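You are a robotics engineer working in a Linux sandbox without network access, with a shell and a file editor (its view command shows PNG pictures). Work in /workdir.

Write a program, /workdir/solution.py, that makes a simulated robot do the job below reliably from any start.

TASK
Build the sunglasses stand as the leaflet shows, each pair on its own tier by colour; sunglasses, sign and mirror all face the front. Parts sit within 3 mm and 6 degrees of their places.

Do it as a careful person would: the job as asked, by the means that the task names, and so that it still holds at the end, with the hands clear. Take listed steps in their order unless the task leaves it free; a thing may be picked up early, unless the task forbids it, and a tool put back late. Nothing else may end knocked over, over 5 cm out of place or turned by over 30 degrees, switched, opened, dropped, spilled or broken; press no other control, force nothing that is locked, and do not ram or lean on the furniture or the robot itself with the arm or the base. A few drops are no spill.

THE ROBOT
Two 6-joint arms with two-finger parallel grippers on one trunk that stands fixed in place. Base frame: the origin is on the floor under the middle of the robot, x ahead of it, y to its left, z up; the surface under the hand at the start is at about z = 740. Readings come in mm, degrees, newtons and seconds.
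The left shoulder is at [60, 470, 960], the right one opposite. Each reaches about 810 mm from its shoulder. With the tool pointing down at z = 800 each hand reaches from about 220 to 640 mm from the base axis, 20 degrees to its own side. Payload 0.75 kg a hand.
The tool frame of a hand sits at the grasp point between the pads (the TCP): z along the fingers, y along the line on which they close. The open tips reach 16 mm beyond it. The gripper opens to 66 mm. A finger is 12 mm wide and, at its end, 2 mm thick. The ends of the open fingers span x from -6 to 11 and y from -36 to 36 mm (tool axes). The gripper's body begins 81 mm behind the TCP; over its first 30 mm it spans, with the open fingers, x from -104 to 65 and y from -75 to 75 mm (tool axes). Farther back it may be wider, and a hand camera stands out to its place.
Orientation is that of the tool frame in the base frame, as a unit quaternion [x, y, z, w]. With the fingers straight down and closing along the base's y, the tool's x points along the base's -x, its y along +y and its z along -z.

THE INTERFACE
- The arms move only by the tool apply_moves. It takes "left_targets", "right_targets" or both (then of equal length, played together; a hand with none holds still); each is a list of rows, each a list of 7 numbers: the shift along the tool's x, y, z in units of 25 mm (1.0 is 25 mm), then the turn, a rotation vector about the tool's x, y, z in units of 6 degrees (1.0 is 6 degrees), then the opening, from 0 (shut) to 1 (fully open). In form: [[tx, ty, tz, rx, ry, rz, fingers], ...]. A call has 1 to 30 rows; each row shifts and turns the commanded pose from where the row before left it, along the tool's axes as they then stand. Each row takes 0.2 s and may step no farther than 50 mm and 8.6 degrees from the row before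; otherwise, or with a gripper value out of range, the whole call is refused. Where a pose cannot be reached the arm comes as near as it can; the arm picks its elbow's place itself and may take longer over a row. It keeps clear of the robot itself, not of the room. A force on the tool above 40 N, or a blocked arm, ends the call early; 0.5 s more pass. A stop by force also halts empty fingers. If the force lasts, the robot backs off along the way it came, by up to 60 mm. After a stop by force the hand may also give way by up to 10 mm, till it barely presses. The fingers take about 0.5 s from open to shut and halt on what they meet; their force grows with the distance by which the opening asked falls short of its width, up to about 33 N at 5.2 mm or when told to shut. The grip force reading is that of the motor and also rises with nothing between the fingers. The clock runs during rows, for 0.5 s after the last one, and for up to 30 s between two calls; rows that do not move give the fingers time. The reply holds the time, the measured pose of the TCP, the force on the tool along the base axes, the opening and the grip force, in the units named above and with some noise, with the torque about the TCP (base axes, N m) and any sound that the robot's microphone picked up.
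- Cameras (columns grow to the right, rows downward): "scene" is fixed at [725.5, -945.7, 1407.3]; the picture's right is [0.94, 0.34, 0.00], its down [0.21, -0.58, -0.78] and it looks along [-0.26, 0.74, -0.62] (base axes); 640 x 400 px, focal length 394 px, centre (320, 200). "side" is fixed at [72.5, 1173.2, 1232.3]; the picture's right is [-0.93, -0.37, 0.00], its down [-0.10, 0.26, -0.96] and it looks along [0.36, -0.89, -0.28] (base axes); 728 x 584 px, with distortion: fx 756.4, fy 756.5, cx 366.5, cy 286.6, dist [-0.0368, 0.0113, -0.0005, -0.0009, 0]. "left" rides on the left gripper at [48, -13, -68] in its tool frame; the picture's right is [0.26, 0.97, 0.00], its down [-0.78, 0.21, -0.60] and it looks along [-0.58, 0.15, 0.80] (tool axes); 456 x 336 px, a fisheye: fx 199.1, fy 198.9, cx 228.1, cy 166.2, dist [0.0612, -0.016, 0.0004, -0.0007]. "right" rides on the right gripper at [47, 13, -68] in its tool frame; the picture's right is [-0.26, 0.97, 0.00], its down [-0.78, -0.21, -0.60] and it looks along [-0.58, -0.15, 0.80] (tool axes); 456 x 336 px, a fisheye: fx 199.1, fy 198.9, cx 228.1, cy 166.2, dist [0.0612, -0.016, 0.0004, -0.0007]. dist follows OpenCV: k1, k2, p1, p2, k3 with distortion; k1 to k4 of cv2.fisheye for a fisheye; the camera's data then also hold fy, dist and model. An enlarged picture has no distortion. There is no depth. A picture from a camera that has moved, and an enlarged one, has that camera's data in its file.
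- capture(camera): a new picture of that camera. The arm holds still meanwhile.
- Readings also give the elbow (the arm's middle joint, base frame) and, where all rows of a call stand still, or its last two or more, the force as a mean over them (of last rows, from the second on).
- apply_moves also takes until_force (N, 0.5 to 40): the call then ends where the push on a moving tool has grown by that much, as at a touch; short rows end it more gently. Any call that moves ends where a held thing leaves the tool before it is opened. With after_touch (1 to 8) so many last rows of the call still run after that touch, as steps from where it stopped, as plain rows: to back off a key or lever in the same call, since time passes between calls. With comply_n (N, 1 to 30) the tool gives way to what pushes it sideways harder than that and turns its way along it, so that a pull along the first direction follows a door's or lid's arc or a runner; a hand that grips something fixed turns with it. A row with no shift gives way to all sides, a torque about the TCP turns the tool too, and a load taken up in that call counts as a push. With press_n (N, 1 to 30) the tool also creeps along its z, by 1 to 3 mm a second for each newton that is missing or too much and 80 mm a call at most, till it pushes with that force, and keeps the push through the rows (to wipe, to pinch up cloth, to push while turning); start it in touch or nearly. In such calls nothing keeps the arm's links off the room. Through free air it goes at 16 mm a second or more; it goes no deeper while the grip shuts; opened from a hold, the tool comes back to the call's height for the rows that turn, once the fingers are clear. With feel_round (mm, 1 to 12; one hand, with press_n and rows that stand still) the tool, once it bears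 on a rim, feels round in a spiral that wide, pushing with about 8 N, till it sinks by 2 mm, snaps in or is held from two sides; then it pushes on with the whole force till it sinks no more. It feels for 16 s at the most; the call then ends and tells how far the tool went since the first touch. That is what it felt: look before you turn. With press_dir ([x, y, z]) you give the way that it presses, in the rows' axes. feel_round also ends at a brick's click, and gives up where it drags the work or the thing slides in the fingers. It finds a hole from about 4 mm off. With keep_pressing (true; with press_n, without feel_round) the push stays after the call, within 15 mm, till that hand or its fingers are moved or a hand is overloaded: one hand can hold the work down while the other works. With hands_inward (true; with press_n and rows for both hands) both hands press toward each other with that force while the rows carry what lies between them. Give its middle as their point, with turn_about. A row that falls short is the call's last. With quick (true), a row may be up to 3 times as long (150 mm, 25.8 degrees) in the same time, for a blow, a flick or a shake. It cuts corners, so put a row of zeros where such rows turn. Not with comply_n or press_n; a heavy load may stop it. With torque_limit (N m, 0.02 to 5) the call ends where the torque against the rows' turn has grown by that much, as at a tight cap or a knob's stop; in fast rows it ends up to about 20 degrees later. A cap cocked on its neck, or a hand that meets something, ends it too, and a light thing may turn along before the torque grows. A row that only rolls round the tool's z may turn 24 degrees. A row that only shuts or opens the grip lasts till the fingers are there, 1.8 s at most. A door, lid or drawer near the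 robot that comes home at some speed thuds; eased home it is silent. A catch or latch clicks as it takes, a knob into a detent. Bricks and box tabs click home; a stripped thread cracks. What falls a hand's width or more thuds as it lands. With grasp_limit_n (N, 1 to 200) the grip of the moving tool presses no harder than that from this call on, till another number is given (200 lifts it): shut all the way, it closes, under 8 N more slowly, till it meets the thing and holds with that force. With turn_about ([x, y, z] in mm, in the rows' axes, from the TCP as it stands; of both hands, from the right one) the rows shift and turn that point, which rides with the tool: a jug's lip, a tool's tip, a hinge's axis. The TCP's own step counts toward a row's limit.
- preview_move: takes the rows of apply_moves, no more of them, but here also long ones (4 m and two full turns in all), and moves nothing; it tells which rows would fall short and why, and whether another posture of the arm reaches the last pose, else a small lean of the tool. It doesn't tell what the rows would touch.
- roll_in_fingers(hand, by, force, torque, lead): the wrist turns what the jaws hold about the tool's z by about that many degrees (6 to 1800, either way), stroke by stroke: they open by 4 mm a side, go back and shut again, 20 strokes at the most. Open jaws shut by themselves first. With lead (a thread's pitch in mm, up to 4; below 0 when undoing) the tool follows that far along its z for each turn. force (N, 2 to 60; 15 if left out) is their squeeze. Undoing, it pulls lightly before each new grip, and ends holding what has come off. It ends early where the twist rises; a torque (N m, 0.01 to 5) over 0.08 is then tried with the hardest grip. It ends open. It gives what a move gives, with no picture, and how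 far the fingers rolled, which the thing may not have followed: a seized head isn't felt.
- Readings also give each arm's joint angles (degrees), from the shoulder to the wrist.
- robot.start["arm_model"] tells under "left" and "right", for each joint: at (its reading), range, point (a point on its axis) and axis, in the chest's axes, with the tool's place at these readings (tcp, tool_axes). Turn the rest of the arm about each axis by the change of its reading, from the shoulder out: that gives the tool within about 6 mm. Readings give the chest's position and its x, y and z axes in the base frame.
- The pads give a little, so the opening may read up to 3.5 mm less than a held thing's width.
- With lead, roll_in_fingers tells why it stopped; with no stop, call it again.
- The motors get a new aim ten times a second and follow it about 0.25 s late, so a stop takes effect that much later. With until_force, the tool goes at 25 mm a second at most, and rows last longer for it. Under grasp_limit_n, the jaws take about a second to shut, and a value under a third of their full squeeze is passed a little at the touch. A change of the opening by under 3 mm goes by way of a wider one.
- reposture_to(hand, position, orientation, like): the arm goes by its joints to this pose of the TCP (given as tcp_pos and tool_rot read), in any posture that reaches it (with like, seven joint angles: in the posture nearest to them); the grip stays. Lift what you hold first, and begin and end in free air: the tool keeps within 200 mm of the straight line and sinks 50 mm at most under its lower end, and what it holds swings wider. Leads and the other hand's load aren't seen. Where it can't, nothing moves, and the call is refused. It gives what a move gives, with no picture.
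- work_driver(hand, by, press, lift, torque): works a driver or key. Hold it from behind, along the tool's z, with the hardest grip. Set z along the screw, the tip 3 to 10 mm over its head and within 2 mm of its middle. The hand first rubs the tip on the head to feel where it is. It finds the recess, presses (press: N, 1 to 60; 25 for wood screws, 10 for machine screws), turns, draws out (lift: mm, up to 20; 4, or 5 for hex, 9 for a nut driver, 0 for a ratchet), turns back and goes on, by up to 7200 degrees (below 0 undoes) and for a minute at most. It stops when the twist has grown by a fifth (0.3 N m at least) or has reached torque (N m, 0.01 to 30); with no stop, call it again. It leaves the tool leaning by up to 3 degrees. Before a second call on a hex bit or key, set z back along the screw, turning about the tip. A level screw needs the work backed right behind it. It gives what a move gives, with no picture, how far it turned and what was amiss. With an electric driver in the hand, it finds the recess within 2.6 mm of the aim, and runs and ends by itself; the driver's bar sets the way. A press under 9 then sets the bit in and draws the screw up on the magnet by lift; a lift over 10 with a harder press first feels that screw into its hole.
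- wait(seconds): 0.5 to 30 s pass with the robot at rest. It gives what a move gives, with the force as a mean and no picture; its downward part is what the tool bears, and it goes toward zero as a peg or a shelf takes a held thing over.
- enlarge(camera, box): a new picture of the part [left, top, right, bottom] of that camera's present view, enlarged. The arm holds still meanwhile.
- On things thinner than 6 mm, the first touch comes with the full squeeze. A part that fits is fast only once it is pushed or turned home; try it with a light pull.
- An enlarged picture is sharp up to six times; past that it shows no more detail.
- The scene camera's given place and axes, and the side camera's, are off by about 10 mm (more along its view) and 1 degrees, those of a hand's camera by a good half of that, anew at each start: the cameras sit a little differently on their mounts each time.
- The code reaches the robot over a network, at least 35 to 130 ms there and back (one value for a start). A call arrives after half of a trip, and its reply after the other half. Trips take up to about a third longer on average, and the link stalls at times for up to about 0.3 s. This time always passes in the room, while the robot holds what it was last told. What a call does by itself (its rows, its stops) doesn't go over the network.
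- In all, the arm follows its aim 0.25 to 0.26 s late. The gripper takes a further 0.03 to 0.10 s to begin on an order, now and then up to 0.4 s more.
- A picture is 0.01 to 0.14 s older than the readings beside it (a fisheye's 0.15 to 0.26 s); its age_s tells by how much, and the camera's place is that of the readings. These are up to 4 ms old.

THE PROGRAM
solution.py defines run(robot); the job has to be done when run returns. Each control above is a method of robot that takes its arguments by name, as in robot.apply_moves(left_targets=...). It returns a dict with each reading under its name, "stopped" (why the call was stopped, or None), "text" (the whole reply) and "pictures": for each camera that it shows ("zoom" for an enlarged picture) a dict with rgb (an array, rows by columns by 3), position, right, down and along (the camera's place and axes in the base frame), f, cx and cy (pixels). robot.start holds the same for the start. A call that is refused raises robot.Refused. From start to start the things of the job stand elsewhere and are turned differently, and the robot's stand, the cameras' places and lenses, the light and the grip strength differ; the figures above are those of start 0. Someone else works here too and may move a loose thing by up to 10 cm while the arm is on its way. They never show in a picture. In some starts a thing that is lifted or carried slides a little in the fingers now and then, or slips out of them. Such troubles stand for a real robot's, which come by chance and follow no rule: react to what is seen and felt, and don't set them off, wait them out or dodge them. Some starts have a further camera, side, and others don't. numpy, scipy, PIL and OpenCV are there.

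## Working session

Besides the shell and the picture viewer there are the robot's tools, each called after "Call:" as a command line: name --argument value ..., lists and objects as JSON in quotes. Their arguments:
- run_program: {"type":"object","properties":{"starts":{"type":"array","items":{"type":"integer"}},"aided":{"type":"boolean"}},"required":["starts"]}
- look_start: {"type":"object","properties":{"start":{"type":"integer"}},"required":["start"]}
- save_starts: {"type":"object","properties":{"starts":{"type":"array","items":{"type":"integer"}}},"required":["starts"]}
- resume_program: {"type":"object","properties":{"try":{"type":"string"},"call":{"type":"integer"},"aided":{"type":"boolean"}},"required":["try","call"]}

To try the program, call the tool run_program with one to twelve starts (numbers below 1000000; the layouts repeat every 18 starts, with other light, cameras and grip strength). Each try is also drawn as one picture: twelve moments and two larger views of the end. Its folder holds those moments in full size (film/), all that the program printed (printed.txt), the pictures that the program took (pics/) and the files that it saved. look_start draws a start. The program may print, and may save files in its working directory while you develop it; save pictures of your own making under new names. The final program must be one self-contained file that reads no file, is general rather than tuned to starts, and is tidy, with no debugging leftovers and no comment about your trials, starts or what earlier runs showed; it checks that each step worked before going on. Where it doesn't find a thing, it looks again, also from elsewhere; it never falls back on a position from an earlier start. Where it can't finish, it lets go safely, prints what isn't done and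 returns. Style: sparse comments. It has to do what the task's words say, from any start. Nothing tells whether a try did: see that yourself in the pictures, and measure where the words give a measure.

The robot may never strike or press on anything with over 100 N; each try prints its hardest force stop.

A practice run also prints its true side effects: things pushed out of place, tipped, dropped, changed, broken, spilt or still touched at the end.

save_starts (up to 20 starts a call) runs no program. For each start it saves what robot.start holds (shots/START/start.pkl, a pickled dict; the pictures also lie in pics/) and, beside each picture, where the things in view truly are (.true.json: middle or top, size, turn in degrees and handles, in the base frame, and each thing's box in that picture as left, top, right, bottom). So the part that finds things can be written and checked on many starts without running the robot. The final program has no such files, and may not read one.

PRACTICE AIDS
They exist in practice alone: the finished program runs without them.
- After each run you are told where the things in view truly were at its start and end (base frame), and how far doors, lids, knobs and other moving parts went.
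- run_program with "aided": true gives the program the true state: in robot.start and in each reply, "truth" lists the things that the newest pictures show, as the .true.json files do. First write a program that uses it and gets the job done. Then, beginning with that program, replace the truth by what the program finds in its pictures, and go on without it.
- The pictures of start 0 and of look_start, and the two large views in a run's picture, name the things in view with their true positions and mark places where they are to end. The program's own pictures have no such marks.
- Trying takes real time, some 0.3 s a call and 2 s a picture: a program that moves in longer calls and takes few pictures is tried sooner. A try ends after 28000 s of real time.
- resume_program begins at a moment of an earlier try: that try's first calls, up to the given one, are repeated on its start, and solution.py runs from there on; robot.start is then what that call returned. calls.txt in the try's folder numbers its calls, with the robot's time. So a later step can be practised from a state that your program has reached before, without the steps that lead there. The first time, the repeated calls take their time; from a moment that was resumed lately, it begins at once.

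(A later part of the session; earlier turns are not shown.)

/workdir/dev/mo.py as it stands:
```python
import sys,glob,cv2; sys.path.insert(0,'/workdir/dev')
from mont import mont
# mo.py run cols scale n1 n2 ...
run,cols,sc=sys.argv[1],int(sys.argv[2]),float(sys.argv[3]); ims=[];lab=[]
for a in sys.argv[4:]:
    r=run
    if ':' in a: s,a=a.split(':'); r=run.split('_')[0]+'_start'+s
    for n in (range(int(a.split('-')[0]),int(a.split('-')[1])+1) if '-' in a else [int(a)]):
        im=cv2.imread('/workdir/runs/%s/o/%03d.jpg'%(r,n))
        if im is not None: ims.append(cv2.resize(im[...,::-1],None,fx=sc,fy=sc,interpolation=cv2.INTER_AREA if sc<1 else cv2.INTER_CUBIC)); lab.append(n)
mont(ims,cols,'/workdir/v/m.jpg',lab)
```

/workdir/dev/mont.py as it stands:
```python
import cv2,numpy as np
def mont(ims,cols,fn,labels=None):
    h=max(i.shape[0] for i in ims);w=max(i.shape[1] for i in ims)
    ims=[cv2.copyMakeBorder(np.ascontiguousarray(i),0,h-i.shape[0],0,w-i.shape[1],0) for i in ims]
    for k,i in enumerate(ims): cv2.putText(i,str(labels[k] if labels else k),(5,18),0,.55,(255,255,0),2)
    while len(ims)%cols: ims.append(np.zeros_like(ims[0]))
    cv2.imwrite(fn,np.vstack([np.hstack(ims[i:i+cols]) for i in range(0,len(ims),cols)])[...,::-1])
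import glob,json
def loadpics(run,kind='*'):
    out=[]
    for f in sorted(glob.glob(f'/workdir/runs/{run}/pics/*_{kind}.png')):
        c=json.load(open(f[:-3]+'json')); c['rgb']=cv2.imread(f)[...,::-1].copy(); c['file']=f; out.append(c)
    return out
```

Call:
run_program --starts '[248,249,250,251,252,253,254,255,256,257,258,259]'

```text
start 248: the program ran to its end; ended at 996 s after 619 calls; force stops 0; side effects: none; picture: runs/043_start248/film.png
truly, at the start (base frame, mm): stand plinth middle [432.0, -35.0, 777.0], turned -100.0 degrees; tier beam middle [346.0, -163.0, 752.0], turned -89.0 degrees; grooved bar middle [608.0, -142.0, 747.0], turned 155.0 degrees; temple bar middle [490.0, -351.0, 748.0], turned -96.0 degrees; show sunglasses middle [323.0, 400.0, 762.0], turned -104.0 degrees; stand post middle [289.0, 28.0, 786.0], turned 11.0 degrees; tier beam middle [388.0, -223.0, 752.0], turned -88.0 degrees; grooved bar middle [660.0, -223.0, 747.0], turned 178.0 degrees; temple bar middle [544.0, -389.0, 748.0], turned -93.0 degrees; show sunglasses middle [291.0, 219.0, 761.0], turned -115.0 degrees; stand post middle [397.0, 157.0, 786.0], turned -44.0 degrees; tier beam middle [321.0, -335.0, 752.0], turned -25.0 degrees; grooved bar middle [722.0, -434.0, 747.0], turned -105.0 degrees; temple bar middle [613.0, -386.0, 748.0], turned -99.0 degrees; show sunglasses middle [499.0, 191.0, 763.0], turned -114.0 degrees; stand post middle [602.0, -53.0, 786.0], turned -6.0 degrees
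truly, at the end (base frame, mm): stand plinth middle [432.0, -35.0, 777.0], turned -100.0 degrees; tier beam middle [458.0, -40.0, 788.0], turned -101.0 degrees; grooved bar middle [394.0, -27.0, 795.0], turned 80.0 degrees; temple bar middle [522.0, -50.0, 874.0], turned -101.0 degrees; show sunglasses middle [395.0, -28.0, 820.0], turned -100.0 degrees; stand post middle [458.0, -39.0, 924.0], turned -100.0 degrees; tier beam middle [457.0, -39.0, 944.0], turned 80.0 degrees; grooved bar middle [395.0, -28.0, 873.0], turned -100.0 degrees; temple bar middle [521.0, -51.0, 952.0], turned -101.0 degrees; show sunglasses middle [395.0, -27.0, 897.0], turned -100.0 degrees; stand post middle [457.0, -39.0, 1002.0], turned 80.0 degrees; tier beam middle [458.0, -39.0, 866.0], turned 80.0 degrees; grooved bar middle [394.0, -27.0, 951.0], turned -100.0 degrees; temple bar middle [521.0, -52.0, 796.0], turned -101.0 degrees; show sunglasses middle [393.0, -28.0, 977.0], turned -100.0 degrees; stand post middle [458.0, -39.0, 846.0], turned -100.0 degrees

start 249: the program ran to its end; ended at 1030 s after 663 calls; force stops 0; side effects: none; picture: runs/043_start249/film.png
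truly, at the start (base frame, mm): stand plinth middle [611.0, -65.0, 777.0], turned -93.0 degrees; tier beam middle [372.0, -266.0, 752.0], turned -93.0 degrees; grooved bar middle [425.0, -529.0, 747.0], turned 103.0 degrees; temple bar middle [607.0, -468.0, 748.0], turned -81.0 degrees; show sunglasses middle [302.0, 249.0, 762.0], turned -66.0 degrees; stand post middle [423.0, 63.0, 786.0], turned 99.0 degrees; tier beam middle [359.0, -171.0, 752.0], turned 65.0 degrees; grooved bar middle [707.0, -465.0, 747.0], turned -126.0 degrees; temple bar middle [677.0, -318.0, 748.0], turned 1.0 degrees; show sunglasses middle [332.0, 66.0, 761.0], turned -75.0 degrees; stand post middle [478.0, -54.0, 786.0], turned -124.0 degrees; tier beam middle [398.0, -317.0, 752.0], turned -90.0 degrees; grooved bar middle [690.0, -220.0, 747.0], turned 32.0 degrees; temple bar middle [522.0, -339.0, 748.0], turned -88.0 degrees; show sunglasses middle [488.0, 62.0, 763.0], turned -84.0 degrees; stand post middle [543.0, 95.0, 786.0], turned -166.0 degrees
truly, at the end (base frame, mm): stand plinth middle [391.0, -50.0, 777.0], turned -95.0 degrees; tier beam middle [417.0, -52.0, 944.0], turned 84.0 degrees; grooved bar middle [352.0, -46.0, 795.0], turned -95.0 degrees; temple bar middle [482.0, -57.0, 796.0], turned -95.0 degrees; show sunglasses middle [353.0, -47.0, 820.0], turned -95.0 degrees; stand post middle [417.0, -52.0, 1002.0], turned 85.0 degrees; tier beam middle [417.0, -52.0, 788.0], turned 85.0 degrees; grooved bar middle [352.0, -46.0, 951.0], turned -95.0 degrees; temple bar middle [482.0, -58.0, 952.0], turned 84.0 degrees; show sunglasses middle [353.0, -46.0, 897.0], turned -94.0 degrees; stand post middle [417.0, -52.0, 846.0], turned 85.0 degrees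; tier beam middle [417.0, -52.0, 866.0], turned 84.0 degrees; grooved bar middle [352.0, -46.0, 873.0], turned 85.0 degrees; temple bar middle [482.0, -58.0, 874.0], turned 84.0 degrees; show sunglasses middle [353.0, -47.0, 977.0], turned -95.0 degrees; stand post middle [417.0, -52.0, 924.0], turned -95.0 degrees

start 250: the program ran to its end; ended at 1150 s after 712 calls; force stops 0; side effects: none; picture: runs/043_start250/film.png
truly, at the start (base frame, mm): stand plinth middle [522.0, -60.0, 777.0], turned 6.0 degrees; tier beam middle [403.0, -201.0, 752.0], turned -79.0 degrees; grooved bar middle [536.0, -265.0, 747.0], turned -92.0 degrees; temple bar middle [503.0, -469.0, 748.0], turned -96.0 degrees; show sunglasses middle [350.0, 336.0, 762.0], turned -89.0 degrees; stand post middle [471.0, 125.0, 786.0], turned 88.0 degrees; tier beam middle [416.0, -272.0, 752.0], turned -90.0 degrees; grooved bar middle [659.0, -118.0, 747.0], turned 45.0 degrees; temple bar middle [591.0, -487.0, 748.0], turned 78.0 degrees; show sunglasses middle [344.0, 86.0, 761.0], turned -66.0 degrees; stand post middle [592.0, -247.0, 786.0], turned -75.0 degrees; tier beam middle [416.0, -348.0, 752.0], turned -90.0 degrees; grooved bar middle [696.0, -281.0, 747.0], turned 134.0 degrees; temple bar middle [750.0, -461.0, 748.0], turned -135.0 degrees; show sunglasses middle [535.0, 155.0, 763.0], turned -106.0 degrees; stand post middle [389.0, -57.0, 786.0], turned -131.0 degrees
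truly, at the end (base frame, mm): stand plinth middle [360.0, -17.0, 777.0], turned 4.0 degrees; tier beam middle [359.0, 9.0, 866.0], turned 6.0 degrees; grooved bar middle [363.0, -55.0, 795.0], turned -176.0 degrees; temple bar middle [354.0, 74.0, 796.0], turned -176.0 degrees; show sunglasses middle [363.0, -55.0, 820.0], turned 4.0 degrees; stand post middle [359.0, 9.0, 924.0], turned -176.0 degrees; tier beam middle [359.0, 9.0, 788.0], turned -176.0 degrees; grooved bar middle [365.0, -55.0, 873.0], turned 4.0 degrees; temple bar middle [352.0, 74.0, 874.0], turned 5.0 degrees; show sunglasses middle [364.0, -54.0, 897.0], turned 4.0 degrees; stand post middle [359.0, 10.0, 1002.0], turned 4.0 degrees; tier beam middle [359.0, 9.0, 944.0], turned -176.0 degrees; grooved bar middle [364.0, -55.0, 951.0], turned 4.0 degrees; temple bar middle [354.0, 74.0, 952.0], turned -176.0 degrees; show sunglasses middle [363.0, -54.0, 977.0], turned 4.0 degrees; stand post middle [359.0, 9.0, 846.0], turned -176.0 degrees
Setback: the stand is not where it was

start 251: the program ran to its end; ended at 1014 s after 668 calls; force stops 0; side effects: none; picture: runs/043_start251/film.png
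truly, at the start (base frame, mm): stand plinth middle [435.0, -120.0, 777.0], turned -89.0 degrees; tier beam middle [339.0, -250.0, 752.0], turned 69.0 degrees; grooved bar middle [587.0, -379.0, 747.0], turned -8.0 degrees; temple bar middle [612.0, -534.0, 748.0], turned -76.0 degrees; show sunglasses middle [350.0, 282.0, 762.0], turned -128.0 degrees; stand post middle [463.0, -272.0, 786.0], turned -157.0 degrees; tier beam middle [322.0, -379.0, 752.0], turned 59.0 degrees; grooved bar middle [625.0, -72.0, 747.0], turned 108.0 degrees; temple bar middle [689.0, -247.0, 748.0], turned 106.0 degrees; show sunglasses middle [304.0, 90.0, 761.0], turned -92.0 degrees; stand post middle [407.0, -14.0, 786.0], turned 93.0 degrees; tier beam middle [412.0, -543.0, 752.0], turned -14.0 degrees; grooved bar middle [585.0, -259.0, 747.0], turned -58.0 degrees; temple bar middle [506.0, -525.0, 748.0], turned 87.0 degrees; show sunglasses middle [500.0, 53.0, 763.0], turned -64.0 degrees; stand post middle [376.0, 57.0, 786.0], turned -95.0 degrees
truly, at the end (base frame, mm): stand plinth middle [342.0, -96.0, 777.0], turned -90.0 degrees; tier beam middle [368.0, -97.0, 788.0], turned 90.0 degrees; grooved bar middle [303.0, -96.0, 873.0], turned -90.0 degrees; temple bar middle [433.0, -96.0, 796.0], turned -90.0 degrees; show sunglasses middle [304.0, -97.0, 820.0], turned -89.0 degrees; stand post middle [368.0, -96.0, 846.0], turned -90.0 degrees; tier beam middle [368.0, -96.0, 944.0], turned 91.0 degrees; grooved bar middle [304.0, -97.0, 951.0], turned 90.0 degrees; temple bar middle [433.0, -96.0, 952.0], turned -90.0 degrees; show sunglasses middle [303.0, -97.0, 897.0], turned -90.0 degrees; stand post middle [368.0, -96.0, 924.0], turned 90.0 degrees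; tier beam middle [368.0, -96.0, 866.0], turned 90.0 degrees; grooved bar middle [303.0, -97.0, 795.0], turned 90.0 degrees; temple bar middle [433.0, -96.0, 874.0], turned 89.0 degrees; show sunglasses middle [303.0, -99.0, 977.0], turned -90.0 degrees; stand post middle [368.0, -96.0, 1002.0], turned -90.0 degrees
Setback: the beam has gone

start 252: the program ran to its end; ended at 1063 s after 652 calls; force stops 0; side effects: none; picture: runs/043_start252/film.png
truly, at the start (base frame, mm): stand plinth middle [432.0, -114.0, 777.0], turned 70.0 degrees; tier beam middle [685.0, -315.0, 752.0], turned -149.0 degrees; grooved bar middle [727.0, -490.0, 747.0], turned -98.0 degrees; temple bar middle [511.0, -484.0, 748.0], turned -90.0 degrees; show sunglasses middle [337.0, 263.0, 762.0], turned -73.0 degrees; stand post middle [311.0, -253.0, 786.0], turned 85.0 degrees; tier beam middle [334.0, -310.0, 752.0], turned -89.0 degrees; grooved bar middle [480.0, -278.0, 747.0], turned 46.0 degrees; temple bar middle [555.0, -509.0, 748.0], turned 90.0 degrees; show sunglasses middle [348.0, 71.0, 761.0], turned -99.0 degrees; stand post middle [287.0, -41.0, 786.0], turned -117.0 degrees; tier beam middle [299.0, -452.0, 752.0], turned 156.0 degrees; grooved bar middle [678.0, -131.0, 747.0], turned 77.0 degrees; temple bar middle [623.0, -507.0, 748.0], turned -94.0 degrees; show sunglasses middle [490.0, 115.0, 763.0], turned -97.0 degrees; stand post middle [586.0, -17.0, 786.0], turned 136.0 degrees
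truly, at the end (base frame, mm): stand plinth middle [346.0, -30.0, 777.0], turned 68.0 degrees; tier beam middle [321.0, -20.0, 944.0], turned -115.0 degrees; grooved bar middle [380.0, -47.0, 951.0], turned -115.0 degrees; temple bar middle [262.0, 7.0, 952.0], turned -113.0 degrees; show sunglasses middle [381.0, -42.0, 820.0], turned 67.0 degrees; stand post middle [321.0, -20.0, 846.0], turned 66.0 degrees; tier beam middle [322.0, -20.0, 866.0], turned -116.0 degrees; grooved bar middle [382.0, -43.0, 795.0], turned 67.0 degrees; temple bar middle [264.0, 9.0, 874.0], turned -115.0 degrees; show sunglasses middle [379.0, -48.0, 897.0], turned 62.0 degrees; stand post middle [322.0, -20.0, 924.0], turned 64.0 degrees; tier beam middle [321.0, -19.0, 788.0], turned -112.0 degrees; grooved bar middle [379.0, -49.0, 873.0], turned 64.0 degrees; temple bar middle [261.0, 5.0, 796.0], turned -112.0 degrees; show sunglasses middle [380.0, -46.0, 977.0], turned 66.0 degrees; stand post middle [321.0, -20.0, 1002.0], turned 65.0 degrees
Setback: the grooved bar has slid in the fingers

start 253: the program ran to its end; ended at 1106 s after 706 calls; force stops 0; side effects: none; picture: runs/043_start253/film.png
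truly, at the start (base frame, mm): stand plinth middle [457.0, -34.0, 777.0], turned -68.0 degrees; tier beam middle [362.0, -155.0, 752.0], turned -90.0 degrees; grooved bar middle [639.0, -50.0, 747.0], turned 102.0 degrees; temple bar middle [485.0, -416.0, 748.0], turned -87.0 degrees; show sunglasses middle [394.0, 404.0, 762.0], turned -99.0 degrees; stand post middle [347.0, 148.0, 786.0], turned 27.0 degrees; tier beam middle [347.0, -204.0, 752.0], turned -92.0 degrees; grooved bar middle [611.0, -196.0, 747.0], turned -65.0 degrees; temple bar middle [544.0, -392.0, 748.0], turned -83.0 degrees; show sunglasses middle [293.0, 115.0, 761.0], turned -82.0 degrees; stand post middle [292.0, -48.0, 786.0], turned 99.0 degrees; tier beam middle [352.0, -417.0, 752.0], turned 19.0 degrees; grooved bar middle [728.0, -383.0, 747.0], turned -138.0 degrees; temple bar middle [603.0, -357.0, 748.0], turned -85.0 degrees; show sunglasses middle [519.0, 185.0, 763.0], turned -113.0 degrees; stand post middle [414.0, -270.0, 786.0], turned 14.0 degrees
truly, at the end (base frame, mm): stand plinth middle [349.0, -80.0, 777.0], turned -70.0 degrees; tier beam middle [374.0, -70.0, 866.0], turned 110.0 degrees; grooved bar middle [312.0, -91.0, 951.0], turned -70.0 degrees; temple bar middle [435.0, -48.0, 874.0], turned 110.0 degrees; show sunglasses middle [314.0, -94.0, 820.0], turned -69.0 degrees; stand post middle [374.0, -70.0, 1002.0], turned 110.0 degrees; tier beam middle [374.0, -70.0, 944.0], turned -71.0 degrees; grooved bar middle [313.0, -92.0, 873.0], turned 110.0 degrees; temple bar middle [435.0, -49.0, 952.0], turned -71.0 degrees; show sunglasses middle [312.0, -93.0, 897.0], turned -71.0 degrees; stand post middle [374.0, -70.0, 846.0], turned -70.0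 degrees; tier beam middle [374.0, -70.0, 788.0], turned 110.0 degrees; grooved bar middle [313.0, -93.0, 795.0], turned 110.0 degrees; temple bar middle [434.0, -48.0, 796.0], turned 110.0 degrees; show sunglasses middle [313.0, -91.0, 977.0], turned -70.0 degrees; stand post middle [373.0, -70.0, 924.0], turned -71.0 degrees
Setback: the right arm was stopped
Setback: the beam is not where it was
Setback: the right arm was stopped on its way

start 254: the program ran to its end; ended at 1014 s after 633 calls; force stops 0; side effects: none; picture: runs/043_start254/film.png
truly, at the start (base frame, mm): stand plinth middle [575.0, 31.0, 777.0], turned -87.0 degrees; tier beam middle [355.0, -136.0, 752.0], turned -88.0 degrees; grooved bar middle [422.0, -77.0, 747.0], turned 8.0 degrees; temple bar middle [424.0, -443.0, 748.0], turned 143.0 degrees; show sunglasses middle [351.0, 404.0, 762.0], turned -92.0 degrees; stand post middle [343.0, -11.0, 786.0], turned -112.0 degrees; tier beam middle [458.0, -213.0, 752.0], turned -88.0 degrees; grooved bar middle [681.0, -124.0, 747.0], turned 33.0 degrees; temple bar middle [549.0, -373.0, 748.0], turned -99.0 degrees; show sunglasses middle [377.0, 244.0, 761.0], turned -110.0 degrees; stand post middle [576.0, -183.0, 786.0], turned 165.0 degrees; tier beam middle [345.0, -270.0, 752.0], turned -86.0 degrees; grooved bar middle [710.0, -245.0, 747.0], turned -112.0 degrees; temple bar middle [715.0, -427.0, 748.0], turned -38.0 degrees; show sunglasses middle [521.0, 191.0, 763.0], turned -65.0 degrees; stand post middle [516.0, -126.0, 786.0], turned 3.0 degrees
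truly, at the end (base frame, mm): stand plinth middle [335.0, -18.0, 777.0], turned -96.0 degrees; tier beam middle [362.0, -20.0, 944.0], turned -97.0 degrees; grooved bar middle [296.0, -14.0, 795.0], turned 83.0 degrees; temple bar middle [425.0, -28.0, 874.0], turned 83.0 degrees; show sunglasses middle [296.0, -13.0, 820.0], turned -96.0 degrees; stand post middle [361.0, -21.0, 846.0], turned 83.0 degrees; tier beam middle [361.0, -21.0, 788.0], turned -96.0 degrees; grooved bar middle [297.0, -13.0, 951.0], turned 83.0 degrees; temple bar middle [425.0, -27.0, 796.0], turned 83.0 degrees; show sunglasses middle [295.0, -13.0, 897.0], turned -96.0 degrees; stand post middle [361.0, -20.0, 1002.0], turned 83.0 degrees; tier beam middle [361.0, -21.0, 866.0], turned -97.0 degrees; grooved bar middle [297.0, -14.0, 873.0], turned 83.0 degrees; temple bar middle [426.0, -29.0, 952.0], turned 83.0 degrees; show sunglasses middle [297.0, -13.0, 977.0], turned -96.0 degrees; stand post middle [361.0, -20.0, 924.0], turned -97.0 degrees

start 255: the program ran to its end; ended at 1112 s after 730 calls; force stops 0; side effects: none; picture: runs/043_start255/film.png
truly, at the start (base frame, mm): stand plinth middle [459.0, -16.0, 777.0], turned 180.0 degrees; tier beam middle [396.0, -148.0, 752.0], turned -82.0 degrees; grooved bar middle [627.0, -51.0, 747.0], turned 169.0 degrees; temple bar middle [500.0, -380.0, 748.0], turned -90.0 degrees; show sunglasses middle [379.0, 393.0, 762.0], turned -109.0 degrees; stand post middle [358.0, -73.0, 786.0], turned 174.0 degrees; tier beam middle [351.0, -257.0, 752.0], turned -102.0 degrees; grooved bar middle [611.0, -187.0, 747.0], turned -175.0 degrees; temple bar middle [557.0, -356.0, 748.0], turned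 -81.0 degrees; show sunglasses middle [286.0, 226.0, 761.0], turned -98.0 degrees; stand post middle [331.0, 33.0, 786.0], turned -171.0 degrees; tier beam middle [378.0, -433.0, 752.0], turned -46.0 degrees; grooved bar middle [679.0, -264.0, 747.0], turned 18.0 degrees; temple bar middle [712.0, -412.0, 748.0], turned -64.0 degrees; show sunglasses middle [444.0, 180.0, 763.0], turned -107.0 degrees; stand post middle [285.0, -65.0, 786.0], turned 30.0 degrees
truly, at the end (base frame, mm): stand plinth middle [325.0, 30.0, 777.0], turned 178.0 degrees; tier beam middle [325.0, 3.0, 944.0], turned 178.0 degrees; grooved bar middle [328.0, 68.0, 951.0], turned 178.0 degrees; temple bar middle [321.0, -61.0, 796.0], turned -3.0 degrees; show sunglasses middle [328.0, 69.0, 820.0], turned 179.0 degrees; stand post middle [325.0, 3.0, 924.0], turned -2.0 degrees; tier beam middle [325.0, 3.0, 866.0], turned 178.0 degrees; grooved bar middle [328.0, 68.0, 795.0], turned 179.0 degrees; temple bar middle [322.0, -62.0, 874.0], turned -2.0 degrees; show sunglasses middle [327.0, 68.0, 897.0], turned 178.0 degrees; stand post middle [325.0, 3.0, 1002.0], turned -2.0 degrees; tier beam middle [325.0, 3.0, 788.0], turned 177.0 degrees; grooved bar middle [328.0, 68.0, 873.0], turned -2.0 degrees; temple bar middle [323.0, -62.0, 952.0], turned 177.0 degrees; show sunglasses middle [328.0, 68.0, 977.0], turned 179.0 degrees; stand post middle [325.0, 4.0, 846.0], turned -2.0 degrees

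start 256: the program ran to its end; ended at 999 s after 623 calls; force stops 0; side effects: none; picture: runs/043_start256/film.png
truly, at the start (base frame, mm): stand plinth middle [375.0, -9.0, 777.0], turned 8.0 degrees; tier beam middle [387.0, -160.0, 752.0], turned -88.0 degrees; grooved bar middle [640.0, -299.0, 747.0], turned -172.0 degrees; temple bar middle [478.0, -367.0, 748.0], turned -96.0 degrees; show sunglasses middle [334.0, 369.0, 762.0], turned -70.0 degrees; stand post middle [643.0, -19.0, 786.0], turned -37.0 degrees; tier beam middle [361.0, -215.0, 752.0], turned -92.0 degrees; grooved bar middle [562.0, -137.0, 747.0], turned -100.0 degrees; temple bar middle [539.0, -361.0, 748.0], turned -93.0 degrees; show sunglasses middle [263.0, 210.0, 761.0], turned -91.0 degrees; stand post middle [499.0, -14.0, 786.0], turned 167.0 degrees; tier beam middle [357.0, -282.0, 752.0], turned -105.0 degrees; grooved bar middle [678.0, -448.0, 747.0], turned -144.0 degrees; temple bar middle [668.0, -163.0, 748.0], turned 75.0 degrees; show sunglasses middle [442.0, 168.0, 763.0], turned -62.0 degrees; stand post middle [302.0, -363.0, 786.0], turned -68.0 degrees
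truly, at the end (base frame, mm): stand plinth middle [340.0, 53.0, 777.0], turned 9.0 degrees; tier beam middle [336.0, 79.0, 788.0], turned -171.0 degrees; grooved bar middle [346.0, 15.0, 951.0], turned -172.0 degrees; temple bar middle [326.0, 143.0, 796.0], turned 9.0 degrees; show sunglasses middle [347.0, 14.0, 820.0], turned 9.0 degrees; stand post middle [336.0, 79.0, 1002.0], turned 9.0 degrees; tier beam middle [336.0, 79.0, 866.0], turned -170.0 degrees; grooved bar middle [346.0, 15.0, 795.0], turned -171.0 degrees; temple bar middle [325.0, 143.0, 874.0], turned -171.0 degrees; show sunglasses middle [347.0, 15.0, 897.0], turned 9.0 degrees; stand post middle [336.0, 79.0, 846.0], turned -171.0 degrees; tier beam middle [336.0, 79.0, 944.0], turned 9.0 degrees; grooved bar middle [347.0, 15.0, 873.0], turned -171.0 degrees; temple bar middle [326.0, 143.0, 952.0], turned 9.0 degrees; show sunglasses middle [347.0, 16.0, 977.0], turned 9.0 degrees; stand post middle [336.0, 79.0, 924.0], turned -170.0 degrees

start 257: the program ran to its end; ended at 1046 s after 645 calls; force stops 0; side effects: none; picture: runs/043_start257/film.png
truly, at the start (base frame, mm): stand plinth middle [452.0, -144.0, 777.0], turned -87.0 degrees; tier beam middle [361.0, -264.0, 752.0], turned -91.0 degrees; grooved bar middle [406.0, -506.0, 747.0], turned 164.0 degrees; temple bar middle [498.0, -359.0, 748.0], turned 81.0 degrees; show sunglasses middle [301.0, 279.0, 762.0], turned -112.0 degrees; stand post middle [399.0, 79.0, 786.0], turned 148.0 degrees; tier beam middle [362.0, -313.0, 752.0], turned -90.0 degrees; grooved bar middle [630.0, -65.0, 747.0], turned -27.0 degrees; temple bar middle [700.0, -233.0, 748.0], turned 110.0 degrees;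 show sunglasses middle [314.0, 106.0, 761.0], turned -93.0 degrees; stand post middle [349.0, -20.0, 786.0], turned 127.0 degrees; tier beam middle [361.0, -391.0, 752.0], turned -98.0 degrees; grooved bar middle [573.0, -402.0, 747.0], turned 106.0 degrees; temple bar middle [756.0, -525.0, 748.0], turned -71.0 degrees; show sunglasses middle [548.0, 73.0, 763.0], turned -110.0 degrees; stand post middle [292.0, -211.0, 786.0], turned 94.0 degrees
truly, at the end (base frame, mm): stand plinth middle [340.0, -72.0, 777.0], turned -87.0 degrees; tier beam middle [366.0, -70.0, 944.0], turned 94.0 degrees; grooved bar middle [302.0, -74.0, 873.0], turned 93.0 degrees; temple bar middle [431.0, -67.0, 796.0], turned -87.0 degrees; show sunglasses middle [304.0, -74.0, 820.0], turned -87.0 degrees; stand post middle [366.0, -70.0, 1002.0], turned 93.0 degrees; tier beam middle [366.0, -71.0, 866.0], turned 92.0 degrees; grooved bar middle [301.0, -74.0, 951.0], turned -87.0 degrees; temple bar middle [430.0, -66.0, 952.0], turned 93.0 degrees; show sunglasses middle [302.0, -75.0, 897.0], turned -87.0 degrees; stand post middle [366.0, -70.0, 924.0], turned -87.0 degrees; tier beam middle [367.0, -70.0, 788.0], turned 93.0 degrees; grooved bar middle [302.0, -73.0, 795.0], turned -87.0 degrees; temple bar middle [431.0, -68.0, 874.0], turned 93.0 degrees; show sunglasses middle [301.0, -75.0, 977.0], turned -87.0 degrees; stand post middle [366.0, -70.0, 846.0], turned -87.0 degrees
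Setback: the grooved bar is not where it was

start 258: the program ran to its end; ended at 1095 s after 680 calls; force stops 0; side effects: none; picture: runs/043_start258/film.png
truly, at the start (base frame, mm): stand plinth middle [466.0, -89.0, 777.0], turned -1.0 degrees; tier beam middle [411.0, -246.0, 752.0], turned -91.0 degrees; grooved bar middle [582.0, -185.0, 747.0], turned -89.0 degrees; temple bar middle [715.0, -421.0, 748.0], turned 10.0 degrees; show sunglasses middle [346.0, 262.0, 762.0], turned -113.0 degrees; stand post middle [605.0, 80.0, 786.0], turned -52.0 degrees; tier beam middle [726.0, -235.0, 752.0], turned 1.0 degrees; grooved bar middle [491.0, -471.0, 747.0], turned 107.0 degrees; temple bar middle [582.0, -475.0, 748.0], turned -82.0 degrees; show sunglasses middle [368.0, 55.0, 761.0], turned -80.0 degrees; stand post middle [334.0, -66.0, 786.0], turned -79.0 degrees; tier beam middle [349.0, -471.0, 752.0], turned -176.0 degrees; grooved bar middle [644.0, -300.0, 747.0], turned -96.0 degrees; temple bar middle [703.0, -526.0, 748.0], turned 26.0 degrees; show sunglasses middle [505.0, 133.0, 763.0], turned -124.0 degrees; stand post middle [325.0, -186.0, 786.0], turned 43.0 degrees
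truly, at the end (base frame, mm): stand plinth middle [340.0, 20.0, 777.0], turned -2.0 degrees; tier beam middle [340.0, 46.0, 866.0], turned 178.0 degrees; grooved bar middle [338.0, -19.0, 873.0], turned 178.0 degrees; temple bar middle [342.0, 111.0, 952.0], turned 178.0 degrees; show sunglasses middle [338.0, -18.0, 820.0], turned -2.0 degrees; stand post middle [340.0, 46.0, 1002.0], turned -2.0 degrees; tier beam middle [340.0, 46.0, 944.0], turned -2.0 degrees; grooved bar middle [339.0, -18.0, 795.0], turned -2.0 degrees; temple bar middle [342.0, 110.0, 874.0], turned -1.0 degrees; show sunglasses middle [338.0, -18.0, 897.0], turned -2.0 degrees; stand post middle [340.0, 46.0, 846.0], turned -2.0 degrees; tier beam middle [341.0, 47.0, 788.0], turned 178.0 degrees; grooved bar middle [338.0, -18.0, 951.0], turned 178.0 degrees; temple bar middle [344.0, 112.0, 796.0], turned 178.0 degrees; show sunglasses middle [338.0, -18.0, 977.0], turned -2.0 degrees; stand post middle [340.0, 46.0, 924.0], turned -2.0 degrees

start 259: the program ran to its end; ended at 316 s after 174 calls; force stops 0; side effects: none; picture: runs/043_start259/film.png
truly, at the start (base frame, mm): stand plinth middle [631.0, -99.0, 777.0], turned 0.0 degrees; tier beam middle [372.0, -220.0, 752.0], turned 117.0 degrees; grooved bar middle [505.0, -247.0, 747.0], turned -95.0 degrees; temple bar middle [474.0, -511.0, 748.0], turned -86.0 degrees; show sunglasses middle [316.0, 268.0, 762.0], turned -91.0 degrees; stand post middle [386.0, -18.0, 786.0], turned -110.0 degrees; tier beam middle [373.0, -322.0, 752.0], turned -91.0 degrees; grooved bar middle [680.0, -246.0, 747.0], turned 167.0 degrees; temple bar middle [545.0, -482.0, 748.0], turned -84.0 degrees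; show sunglasses middle [290.0, 37.0, 761.0], turned -95.0 degrees; stand post middle [315.0, -115.0, 786.0], turned -159.0 degrees; tier beam middle [371.0, -382.0, 752.0], turned -100.0 degrees; grooved bar middle [732.0, -401.0, 747.0], turned 123.0 degrees; temple bar middle [593.0, -470.0, 748.0], turned -90.0 degrees; show sunglasses middle [441.0, 94.0, 763.0], turned -78.0 degrees; stand post middle [518.0, -110.0, 786.0], turned -57.0 degrees
truly, at the end (base frame, mm): stand plinth middle [631.0, -99.0, 777.0], turned 0.0 degrees; tier beam middle [375.0, -611.0, 752.0], turned 50.0 degrees; grooved bar middle [554.0, -271.0, 747.0], turned -95.0 degrees; temple bar middle [474.0, -511.0, 748.0], turned -86.0 degrees; show sunglasses middle [316.0, 268.0, 762.0], turned -91.0 degrees; stand post middle [386.0, -18.0, 786.0], turned -110.0 degrees; tier beam middle [373.0, -322.0, 752.0], turned -91.0 degrees; grooved bar middle [643.0, -606.0, 747.0], turned -139.0 degrees; temple bar middle [545.0, -482.0, 748.0], turned -84.0 degrees; show sunglasses middle [290.0, 37.0, 761.0], turned -95.0 degrees; stand post middle [315.0, -115.0, 786.0], turned -159.0 degrees; tier beam middle [371.0, -382.0, 752.0], turned -100.0 degrees; grooved bar middle [732.0, -401.0, 747.0], turned 123.0 degrees; temple bar middle [593.0, -470.0, 748.0], turned -90.0 degrees; show sunglasses middle [441.0, 94.0, 763.0], turned -78.0 degrees; stand post middle [337.0, -216.0, 786.0], turned -73.0 degrees
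Setback: the grooved bar is not where it was
Setback: the grooved bar is out of reach
Setback: the grooved bar is out of reach
Setback: the grooved bar is out of reach
Setback: the grooved bar is out of reach
Setback: the grooved bar is out of reach
Setback: the grooved bar is out of reach
Setback: the grooved bar is out of reach
Setback: the grooved bar is out of reach
Not done: the grooved bar is out of reach. Still to fit: plinth, sign, beam, temple bar, grooved bar, yellow sunglasses, post, beam, temple bar, grooved bar, teal sunglasses, post, beam, temple bar, grooved bar, pink sunglasses, post, cap, mirror.
```

```bash
cd /workdir; cut -c1-210 runs/043_start259/log.txt | grep -v "carry\|at grip" | sed -n '25,110p'
```

```text
  72   found cap[ 354. -481.] 0.74 beam[ 370. -387.] 0.67 beam[ 371. -326.] 0.60
  72   tried beam[ 369. -387.][0.67 0.52 0.94] beam[ 371. -326.][0.60 0.51 0.93] beam[ 359. -385.][0.48 0.21 0.95] beam[ 409. -327.][0.30 0.20 0.72] beam[ 407. -394.][0.33 0.21 0.77] beam[ 336. -325.][0.30 0.14
  76 L9 r cap[0.84 0.50 0.99 n146 s0.7] beam[0.55 0.42 0.97 n500 s1.2]
  78   found tbar[ 591. -476.] 0.71 tbar[ 472. -517.] 0.59
  78   tried tbar[ 472. -517.][0.59 0.55 0.94] tbar[ 543. -489.][0.70 0.65 0.92] tbar[ 592. -477.][0.71 0.62 0.89]
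  82 L10 r tbar[0.74 0.52 0.98 n434 s1.4] tbar[0.70 0.54 0.96 n405 s1.9]
  84   found tbar[ 543. -488.] 0.79
  84   tried tbar[ 543. -488.][0.79 0.51 0.97] tbar[ 545. -507.][0.49 0.18 0.72] gbar[ 739. -424.][0.42 0.12 0.77] gbar[ 729. -409.][0.70 0.66 0.91] gbar[ 720. -394.][0.49 0.06 0.91] gbar[ 723. -412.][0.34 0.34
  88 L11 r gbar[0.69 0.51 0.91 n255 s1.0] beam[0.56 0.42 0.97 n279 s1.5] beam[0.58 0.41 0.92 n301 s1.9] tbar[0.78 0.57 0.98 n242 s0.7] tbar[0.61 0.51 0.94 n362 s1.5] gbar[0.66 0.63 0.92 n500 s0.5] beam[0.48 0.4
  90   found gbar[ 730. -408.] 0.64
  90   tried gbar[ 730. -408.][0.64 0.59 0.88] gbar[ 740. -423.][0.49 0.16 0.94] gbar[ 720. -392.][0.44 0.14 0.76] gbar[ 747. -435.][0.45 0.10 0.94] gbar[ 712. -379.][0.36 0.05 0.62]
  95 L12 r tbar[0.73 0.58 0.88 n352 s0.9] gbar[0.71 0.69 0.92 n450 s0.7] tbar[0.81 0.52 0.98 n113 s0.9]
  95   found 
  95   tried 
  98 L13 r gbar[0.71 0.66 0.87 n500 s0.4] gbar[0.67 0.63 0.91 n500 s0.5] tbar[0.65 0.54 0.87 n167 s0.7] plinth[0.78 0.75 0.99 n314 s0.9]
  98   found 
  98   tried 
 100 L14 r plinth[0.67 0.65 0.97 n500 s1.0] gbar[0.67 0.65 0.93 n500 s0.8]
 100   found 
 100   tried 
 103 L15 r beam[0.59 0.43 0.95 n500 s0.9] post[0.65 0.51 0.97 n196 s0.9] gbar[0.73 0.65 0.89 n319 s0.5] beam[0.64 0.40 0.94 n355 s0.4] post[0.77 0.55 0.96 n85 s0.3] !post[0.00 0.00 0.00 n0 s0.0]
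 105   found beam[ 371. -224.] 0.65
 105   tried beam[ 371. -224.][0.65 0.50 0.94] beam[ 357. -231.][0.41 0.12 0.96] beam[ 402. -209.][0.35 0.17 0.80] beam[ 323. -248.][0.32 0.16 0.72] beam[ 416. -202.][0.33 0.23 0.71]
 110 L16 l 
 110   found 
 110   tried 
 114 L17 l !sign[0.25 0.18 0.46 n224 s0.8] holder[0.39 0.36 0.93 n157 s0.5] mirror[0.69 0.53 0.86 n175 s2.9]
 114   found 
 114   tried 
 116 L18 l 
 117   found 
 117   tried 
 119 L19 l !sign[0.11 0.26 0.47 n22 s0.4]
 119   found 
 119   tried 
 121 L20 l !sign[0.47 0.47 0.53 n22 s0.2] holder[0.73 0.34 0.85 n59 s0.4] !mirror[0.78 0.50 0.90 n21 s0.3]
 122   found 
 122   tried 
 124 L21 l pink[0.61 0.55 0.51 n500 s1.4] teal[0.60 0.52 0.64 n147 s1.2] !sign[0.15 0.30 0.20 n19 s0.1] holder[0.34 0.33 0.73 n124 s0.6]
 125   found yellow[319. 269.] 0.55
 125   tried yellow[319. 269.][0.55 0.50 0.58]
 126 CHECKPOINT 55 start
 131 HOLDER inf 15.422796506365916 -20.0 [-6.1 -6.1]
 131 GRASP sign left 21 [610.9 265.6 758. ] tilt 9.0 skew 0 at [ 0.  0. 19.]
 134 L22 l sign[0.90 0.54 0.97 n94 s0.3] holder[0.58 0.48 0.68 n60 s0.5] !mirror[0.23 0.26 0.70 n38 s0.7]
 137 L23 l sign[0.91 0.63 0.97 n70 s0.7] holder[0.58 0.48 0.27 n45 s0.2] mirror[0.76 0.50 0.58 n32 s1.0]
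 139   width 3.8 5
 144 L24 l sign[0.92 0.53 0.94 n69 s1.7] holder[0.55 0.49 0.82 n65 s1.3]
 148 L25 l mirror[0.59 0.52 0.94 n217 s1.3] sign[0.58 0.43 0.58 n172 s0.4] holder[0.44 0.40 0.82 n210 s1.6]
 165 SITE [ 498. -182.] -0.6449817370034954 764.1589476105793
 165 GRASP grooved bar right 122 [ 502.9 -249.8  740. ] tilt 0.0 skew 0 at [0. 0. 9.]
 173 L26 r !gbar[0.00 0.01 0.03 n406 s0.0]
 173   forget grooved bar [ 502.9 -249.8  740. ]
 175   found gbar[ 541. -270.] 0.71
 175   tried gbar[ 547. -252.][0.50 0.39 0.82] gbar[ 550. -219.][0.48 0.19 0.88] gbar[ 545. -271.][0.70 0.53 0.96] gbar[ 543. -300.][0.42 0.07 0.98] gbar[ 549. -234.][0.47 0.12 0.83] gbar[ 536. -250.][0.55 0.50
 177   forget grooved bar [ 502.9 -249.8  740. ]
 177 TROUBLE the grooved bar is not where it was 
 181 L27 r !gbar[0.43 0.14 0.98 n263 s0.8]
 183 L28 r gbar[0.51 0.26 0.95 n296 s2.5]
 185 L29 r gbar[0.50 0.25 0.96 n299 s2.4]
 185 IDENTIFY grooved bar [ 9.8 13.   9.4  9.3] 2 [0.5, 0.5, 0.48, 0.52] [ -0.    1.   -0.  752.4]
 200 SITE [ 498. -182.] -0.6488739679176665 808.5228130107371
 201 GRASP beam right 33 [ 369.8 -223.2  740. ] tilt 18.0 skew 0 at [0.  0.  7.5]
 207 L30 r beam[0.58 0.41 0.94 n476 s0.5] beam[0.69 0.45 0.95 n169 s1.0]
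 209 L31 r beam[0.59 0.37 0.99 n391 s1.8]
 211   width 26.7 28
 214 L32 r beam[0.59 0.43 0.96 n346 s0.4] beam[0.60 0.50 0.98 n500 s0.9]
 214   held [ 0.  -0.  -1.7 -0.1  0.2  0.1]
 214 PARK beam [ 372.2 -614.2] 12 28.0 -551.0
 219 L33 r beam[0.57 0.38 0.95 n347 s2.1]
 224 L34 r beam[0.58 0.43 0.90 n476 s1.2]
 225 GRASP post right 83 [ 516.9 -112.2  740. ] tilt -9.0 skew 0 at [ 0.  0. 40.]
 228 L35 r post[0.62 0.56 0.99 n286 s0.5]
 230 L36 r post[0.57 0.47 0.98 n270 s1.3] plinth[0.75 0.59 0.96 n117 s0.7]
 231   width 22.8 24
 234 L37 r post[0.61 0.55 0.96 n214 s0.4] plinth[0.62 0.51 0.95 n117 s1.5]
 234   held [ 0.5 -0.1  0.3 -0.2  0.4 -0.1]
 235 PARK post [ 333.5 -216.7] 10 33.0 -198.0
 239 L38 r post[0.60 0.55 0.98 n218 s0.2] !gbar[0.00 0.00 0.00 n0 s0.0] plinth[0.80 0.55 0.97 n80 s0.2] gbar[0.59 0.51 0.94 n155 s0.5]
 243 L39 r post[0.64 0.57 0.93 n261 s1.1]
 244 GRASP grooved bar right 132 [ 678.5 -249.9  740. ] tilt 36.0 skew 0 at [0. 0. 9.]
 247 L40 r gbar[0.66 0.57 0.92 n419 s1.2]
 250 L41 r gbar[0.66 0.64 0.94 n419 s1.2]
 253   width 23.1 24
 255 L42 r gbar[0.69 0.66 0.93 n392 s0.4]
 255   held [ 0.4 -0.   1.1  0.2 -0.2  0.2]
```

View /workdir/runs/043_start259/film.png

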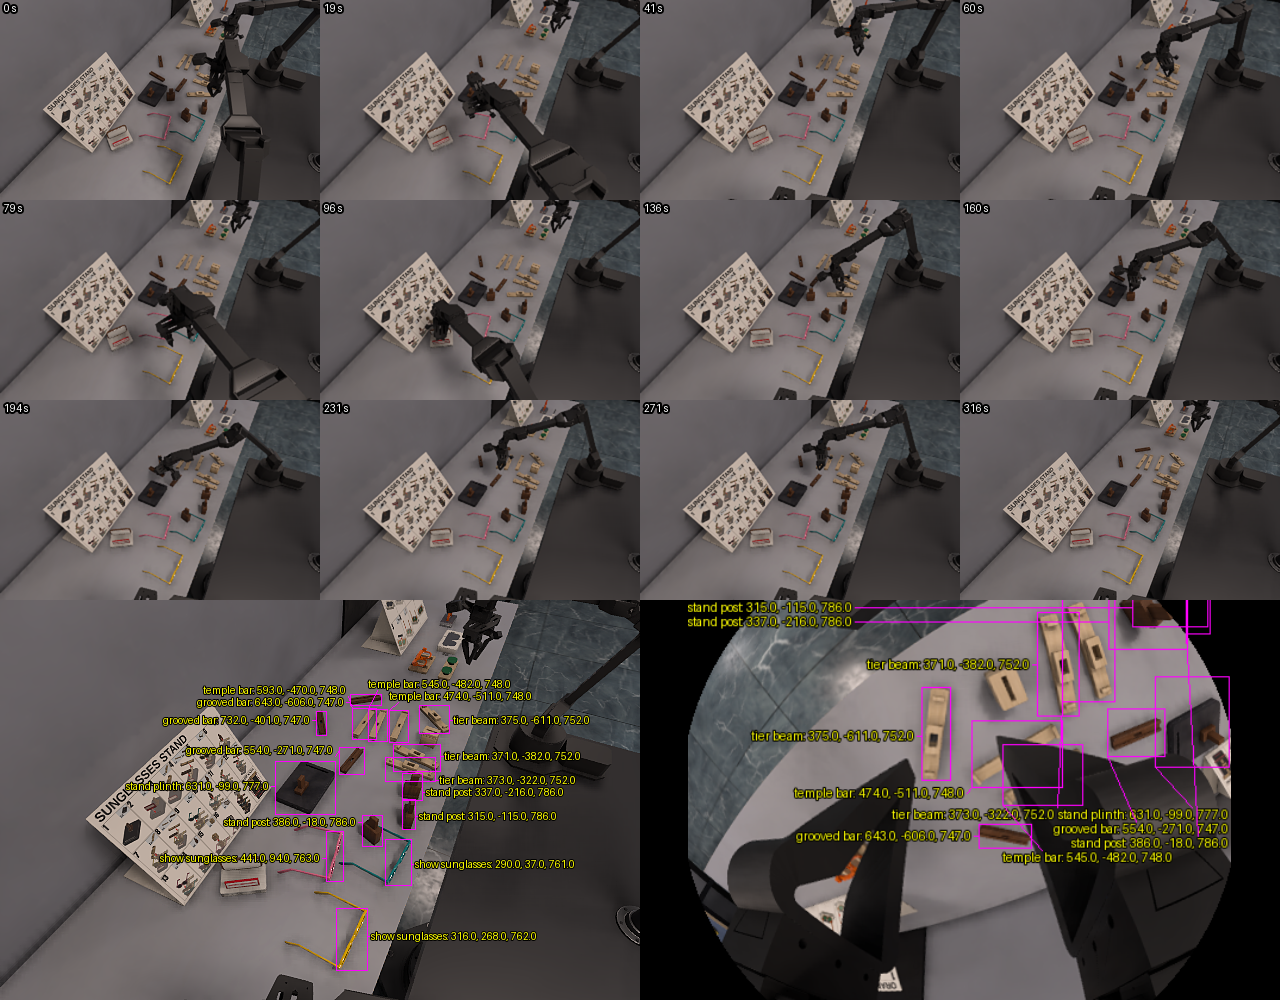

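```bash
cd /workdir; cut -c1-210 runs/043_start259/log.txt | grep -v "carry\|at grip" | sed -n '111,150p'; python dev/mo.py 043_start259 3 0.6 26 27 28 29 38 44; grep -n "L26\|L27" -A3 runs/043_start259/log.txt | cut -c1-700 | head -12
```

```text
 256 PARK grooved bar [ 639.5 -611.4] 16 89.0 -563.0
 267 L43 r gbar[0.70 0.67 0.91 n393 s0.4] tbar[0.63 0.41 0.98 n117 s0.6] !tbar[0.73 0.50 0.90 n15 s0.1]
 273 L44 r gbar[0.62 0.58 0.94 n419 s1.7]
 273 TROUBLE the grooved bar is out of reach 
 277 L45 r gbar[0.53 0.26 0.90 n225 s1.3]
 280 L46 r gbar[0.51 0.26 0.94 n300 s0.1]
 282 L47 r gbar[0.50 0.26 0.94 n299 s0.0]
 282 IDENTIFY grooved bar [12.6 12.8  9.1 13.2] 2 [0.49, 0.49, 0.47, 0.52] [ -0.    1.    0.1 756.1]
 289 SITE [ 498. -182.] -0.5825307533875671 699.0414651162463
 289 TROUBLE the grooved bar is out of reach 
 294 L48 r gbar[0.53 0.39 0.86 n198 s2.8]
 296 L49 r gbar[0.50 0.20 0.85 n305 s3.0]
 298 L50 r gbar[0.52 0.20 0.86 n299 s3.0]
 298 IDENTIFY grooved bar [ 9.6 11.1  3.3  8.7] 2 [0.5, 0.49, 0.46, 0.5] [  0.    1.   -0.  754.8]
 305 SITE [ 498. -182.] -0.5825307533875671 699.0437080041562
 305 TROUBLE the grooved bar is out of reach 
 309 L51 r gbar[0.39 0.20 0.97 n251 s2.4]
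 312 L52 r gbar[0.51 0.26 0.94 n298 s2.8]
 315 L53 r gbar[0.48 0.24 0.95 n299 s1.9]
 315 IDENTIFY grooved bar [12.5  9.8  9.1  8.8] 2 [0.5, 0.5, 0.48, 0.53] [ -0.    1.   -0.  752.5]
 322 SITE [ 498. -182.] -0.5825307533875671 679.043738729646
 322 TROUBLE the grooved bar is out of reach 
 327 L54 r gbar[0.43 0.22 0.99 n263 s1.0]
 330 L55 r gbar[0.51 0.26 0.94 n298 s2.6]
 332 L56 r gbar[0.50 0.24 0.94 n299 s0.3]
 332 IDENTIFY grooved bar [12.9 12.8  9.5  9.2] 2 [0.49, 0.49, 0.48, 0.52] [ -0.    1.   -0.  752.4]
 340 SITE [ 498. -182.] -0.5825307533875671 679.0437390760388
 340 TROUBLE the grooved bar is out of reach 
 344 L57 r gbar[0.48 0.32 0.98 n255 s2.3]
 347 L58 r gbar[0.50 0.25 0.95 n298 s2.6]
 348 L59 r gbar[0.50 0.25 0.95 n298 s2.3]
 348 IDENTIFY grooved bar [10.7 13.   9.4  9.2] 2 [0.48, 0.5, 0.48, 0.52] [ -0.    1.   -0.  752.3]
 356 SITE [ 498. -182.] -0.5825307533875671 679.0437390796516
 356 TROUBLE the grooved bar is out of reach 
 360 L60 r gbar[0.42 0.25 0.97 n255 s1.0]
 363 L61 r gbar[0.52 0.19 0.86 n299 s2.8]
 366 L62 r gbar[0.52 0.20 0.84 n299 s3.0]
 366 IDENTIFY grooved bar [11.4  9.5  9.   8.6] 2 [0.48, 0.5, 0.47, 0.53] [  0.    1.   -0.  755.1]
 376 SITE [ 498. -182.] -0.5825307533875671 679.0437390796895
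 376 TROUBLE the grooved bar is out of reach 
78: 173 L26 r !gbar[0.00 0.01 0.03 n406 s0.0]
79- 173   forget grooved bar [ 502.9 -249.8  740. ]
80- 175   found gbar[ 541. -270.] 0.71
81- 175   tried gbar[ 547. -252.][0.50 0.39 0.82] gbar[ 550. -219.][0.48 0.19 0.88] gbar[ 545. -271.][0.70 0.53 0.96] gbar[ 543. -300.][0.42 0.07 0.98] gbar[ 549. -234.][0.47 0.12 0.83] gbar[ 536. -250.][0.55 0.50 0.77] gbar[ 539. -270.][0.71 0.50 0.97] gbar[ 550. -217.][0.54 0.50 0.92] gbar[ 551. -254.][0.51 0.41 0.73] gbar[ 539. -298.][0.28 0.07 0.98] gbar[ 547. -250.][0.54 0.35 0.82] gbar[ 545. -281.][0.46 0.05 0.91] gbar[ 550. -218.][0.50 0.11 0.85] gbar[ 549. -236.][0.51 0.11 0.82] gbar[ 543. -298.][0.36 0.06 0.93]
--
84: 181 L27 r !gbar[0.43 0.14 0.98 n263 s0.8]
85- 183 L28 r gbar[0.51 0.26 0.95 n296 s2.5]
86- 185 L29 r gbar[0.50 0.25 0.96 n299 s2.4]
87- 185 IDENTIFY grooved bar [ 9.8 13.   9.4  9.3] 2 [0.5, 0.5, 0.48, 0.52] [ -0.    1.   -0.  752.4]
```

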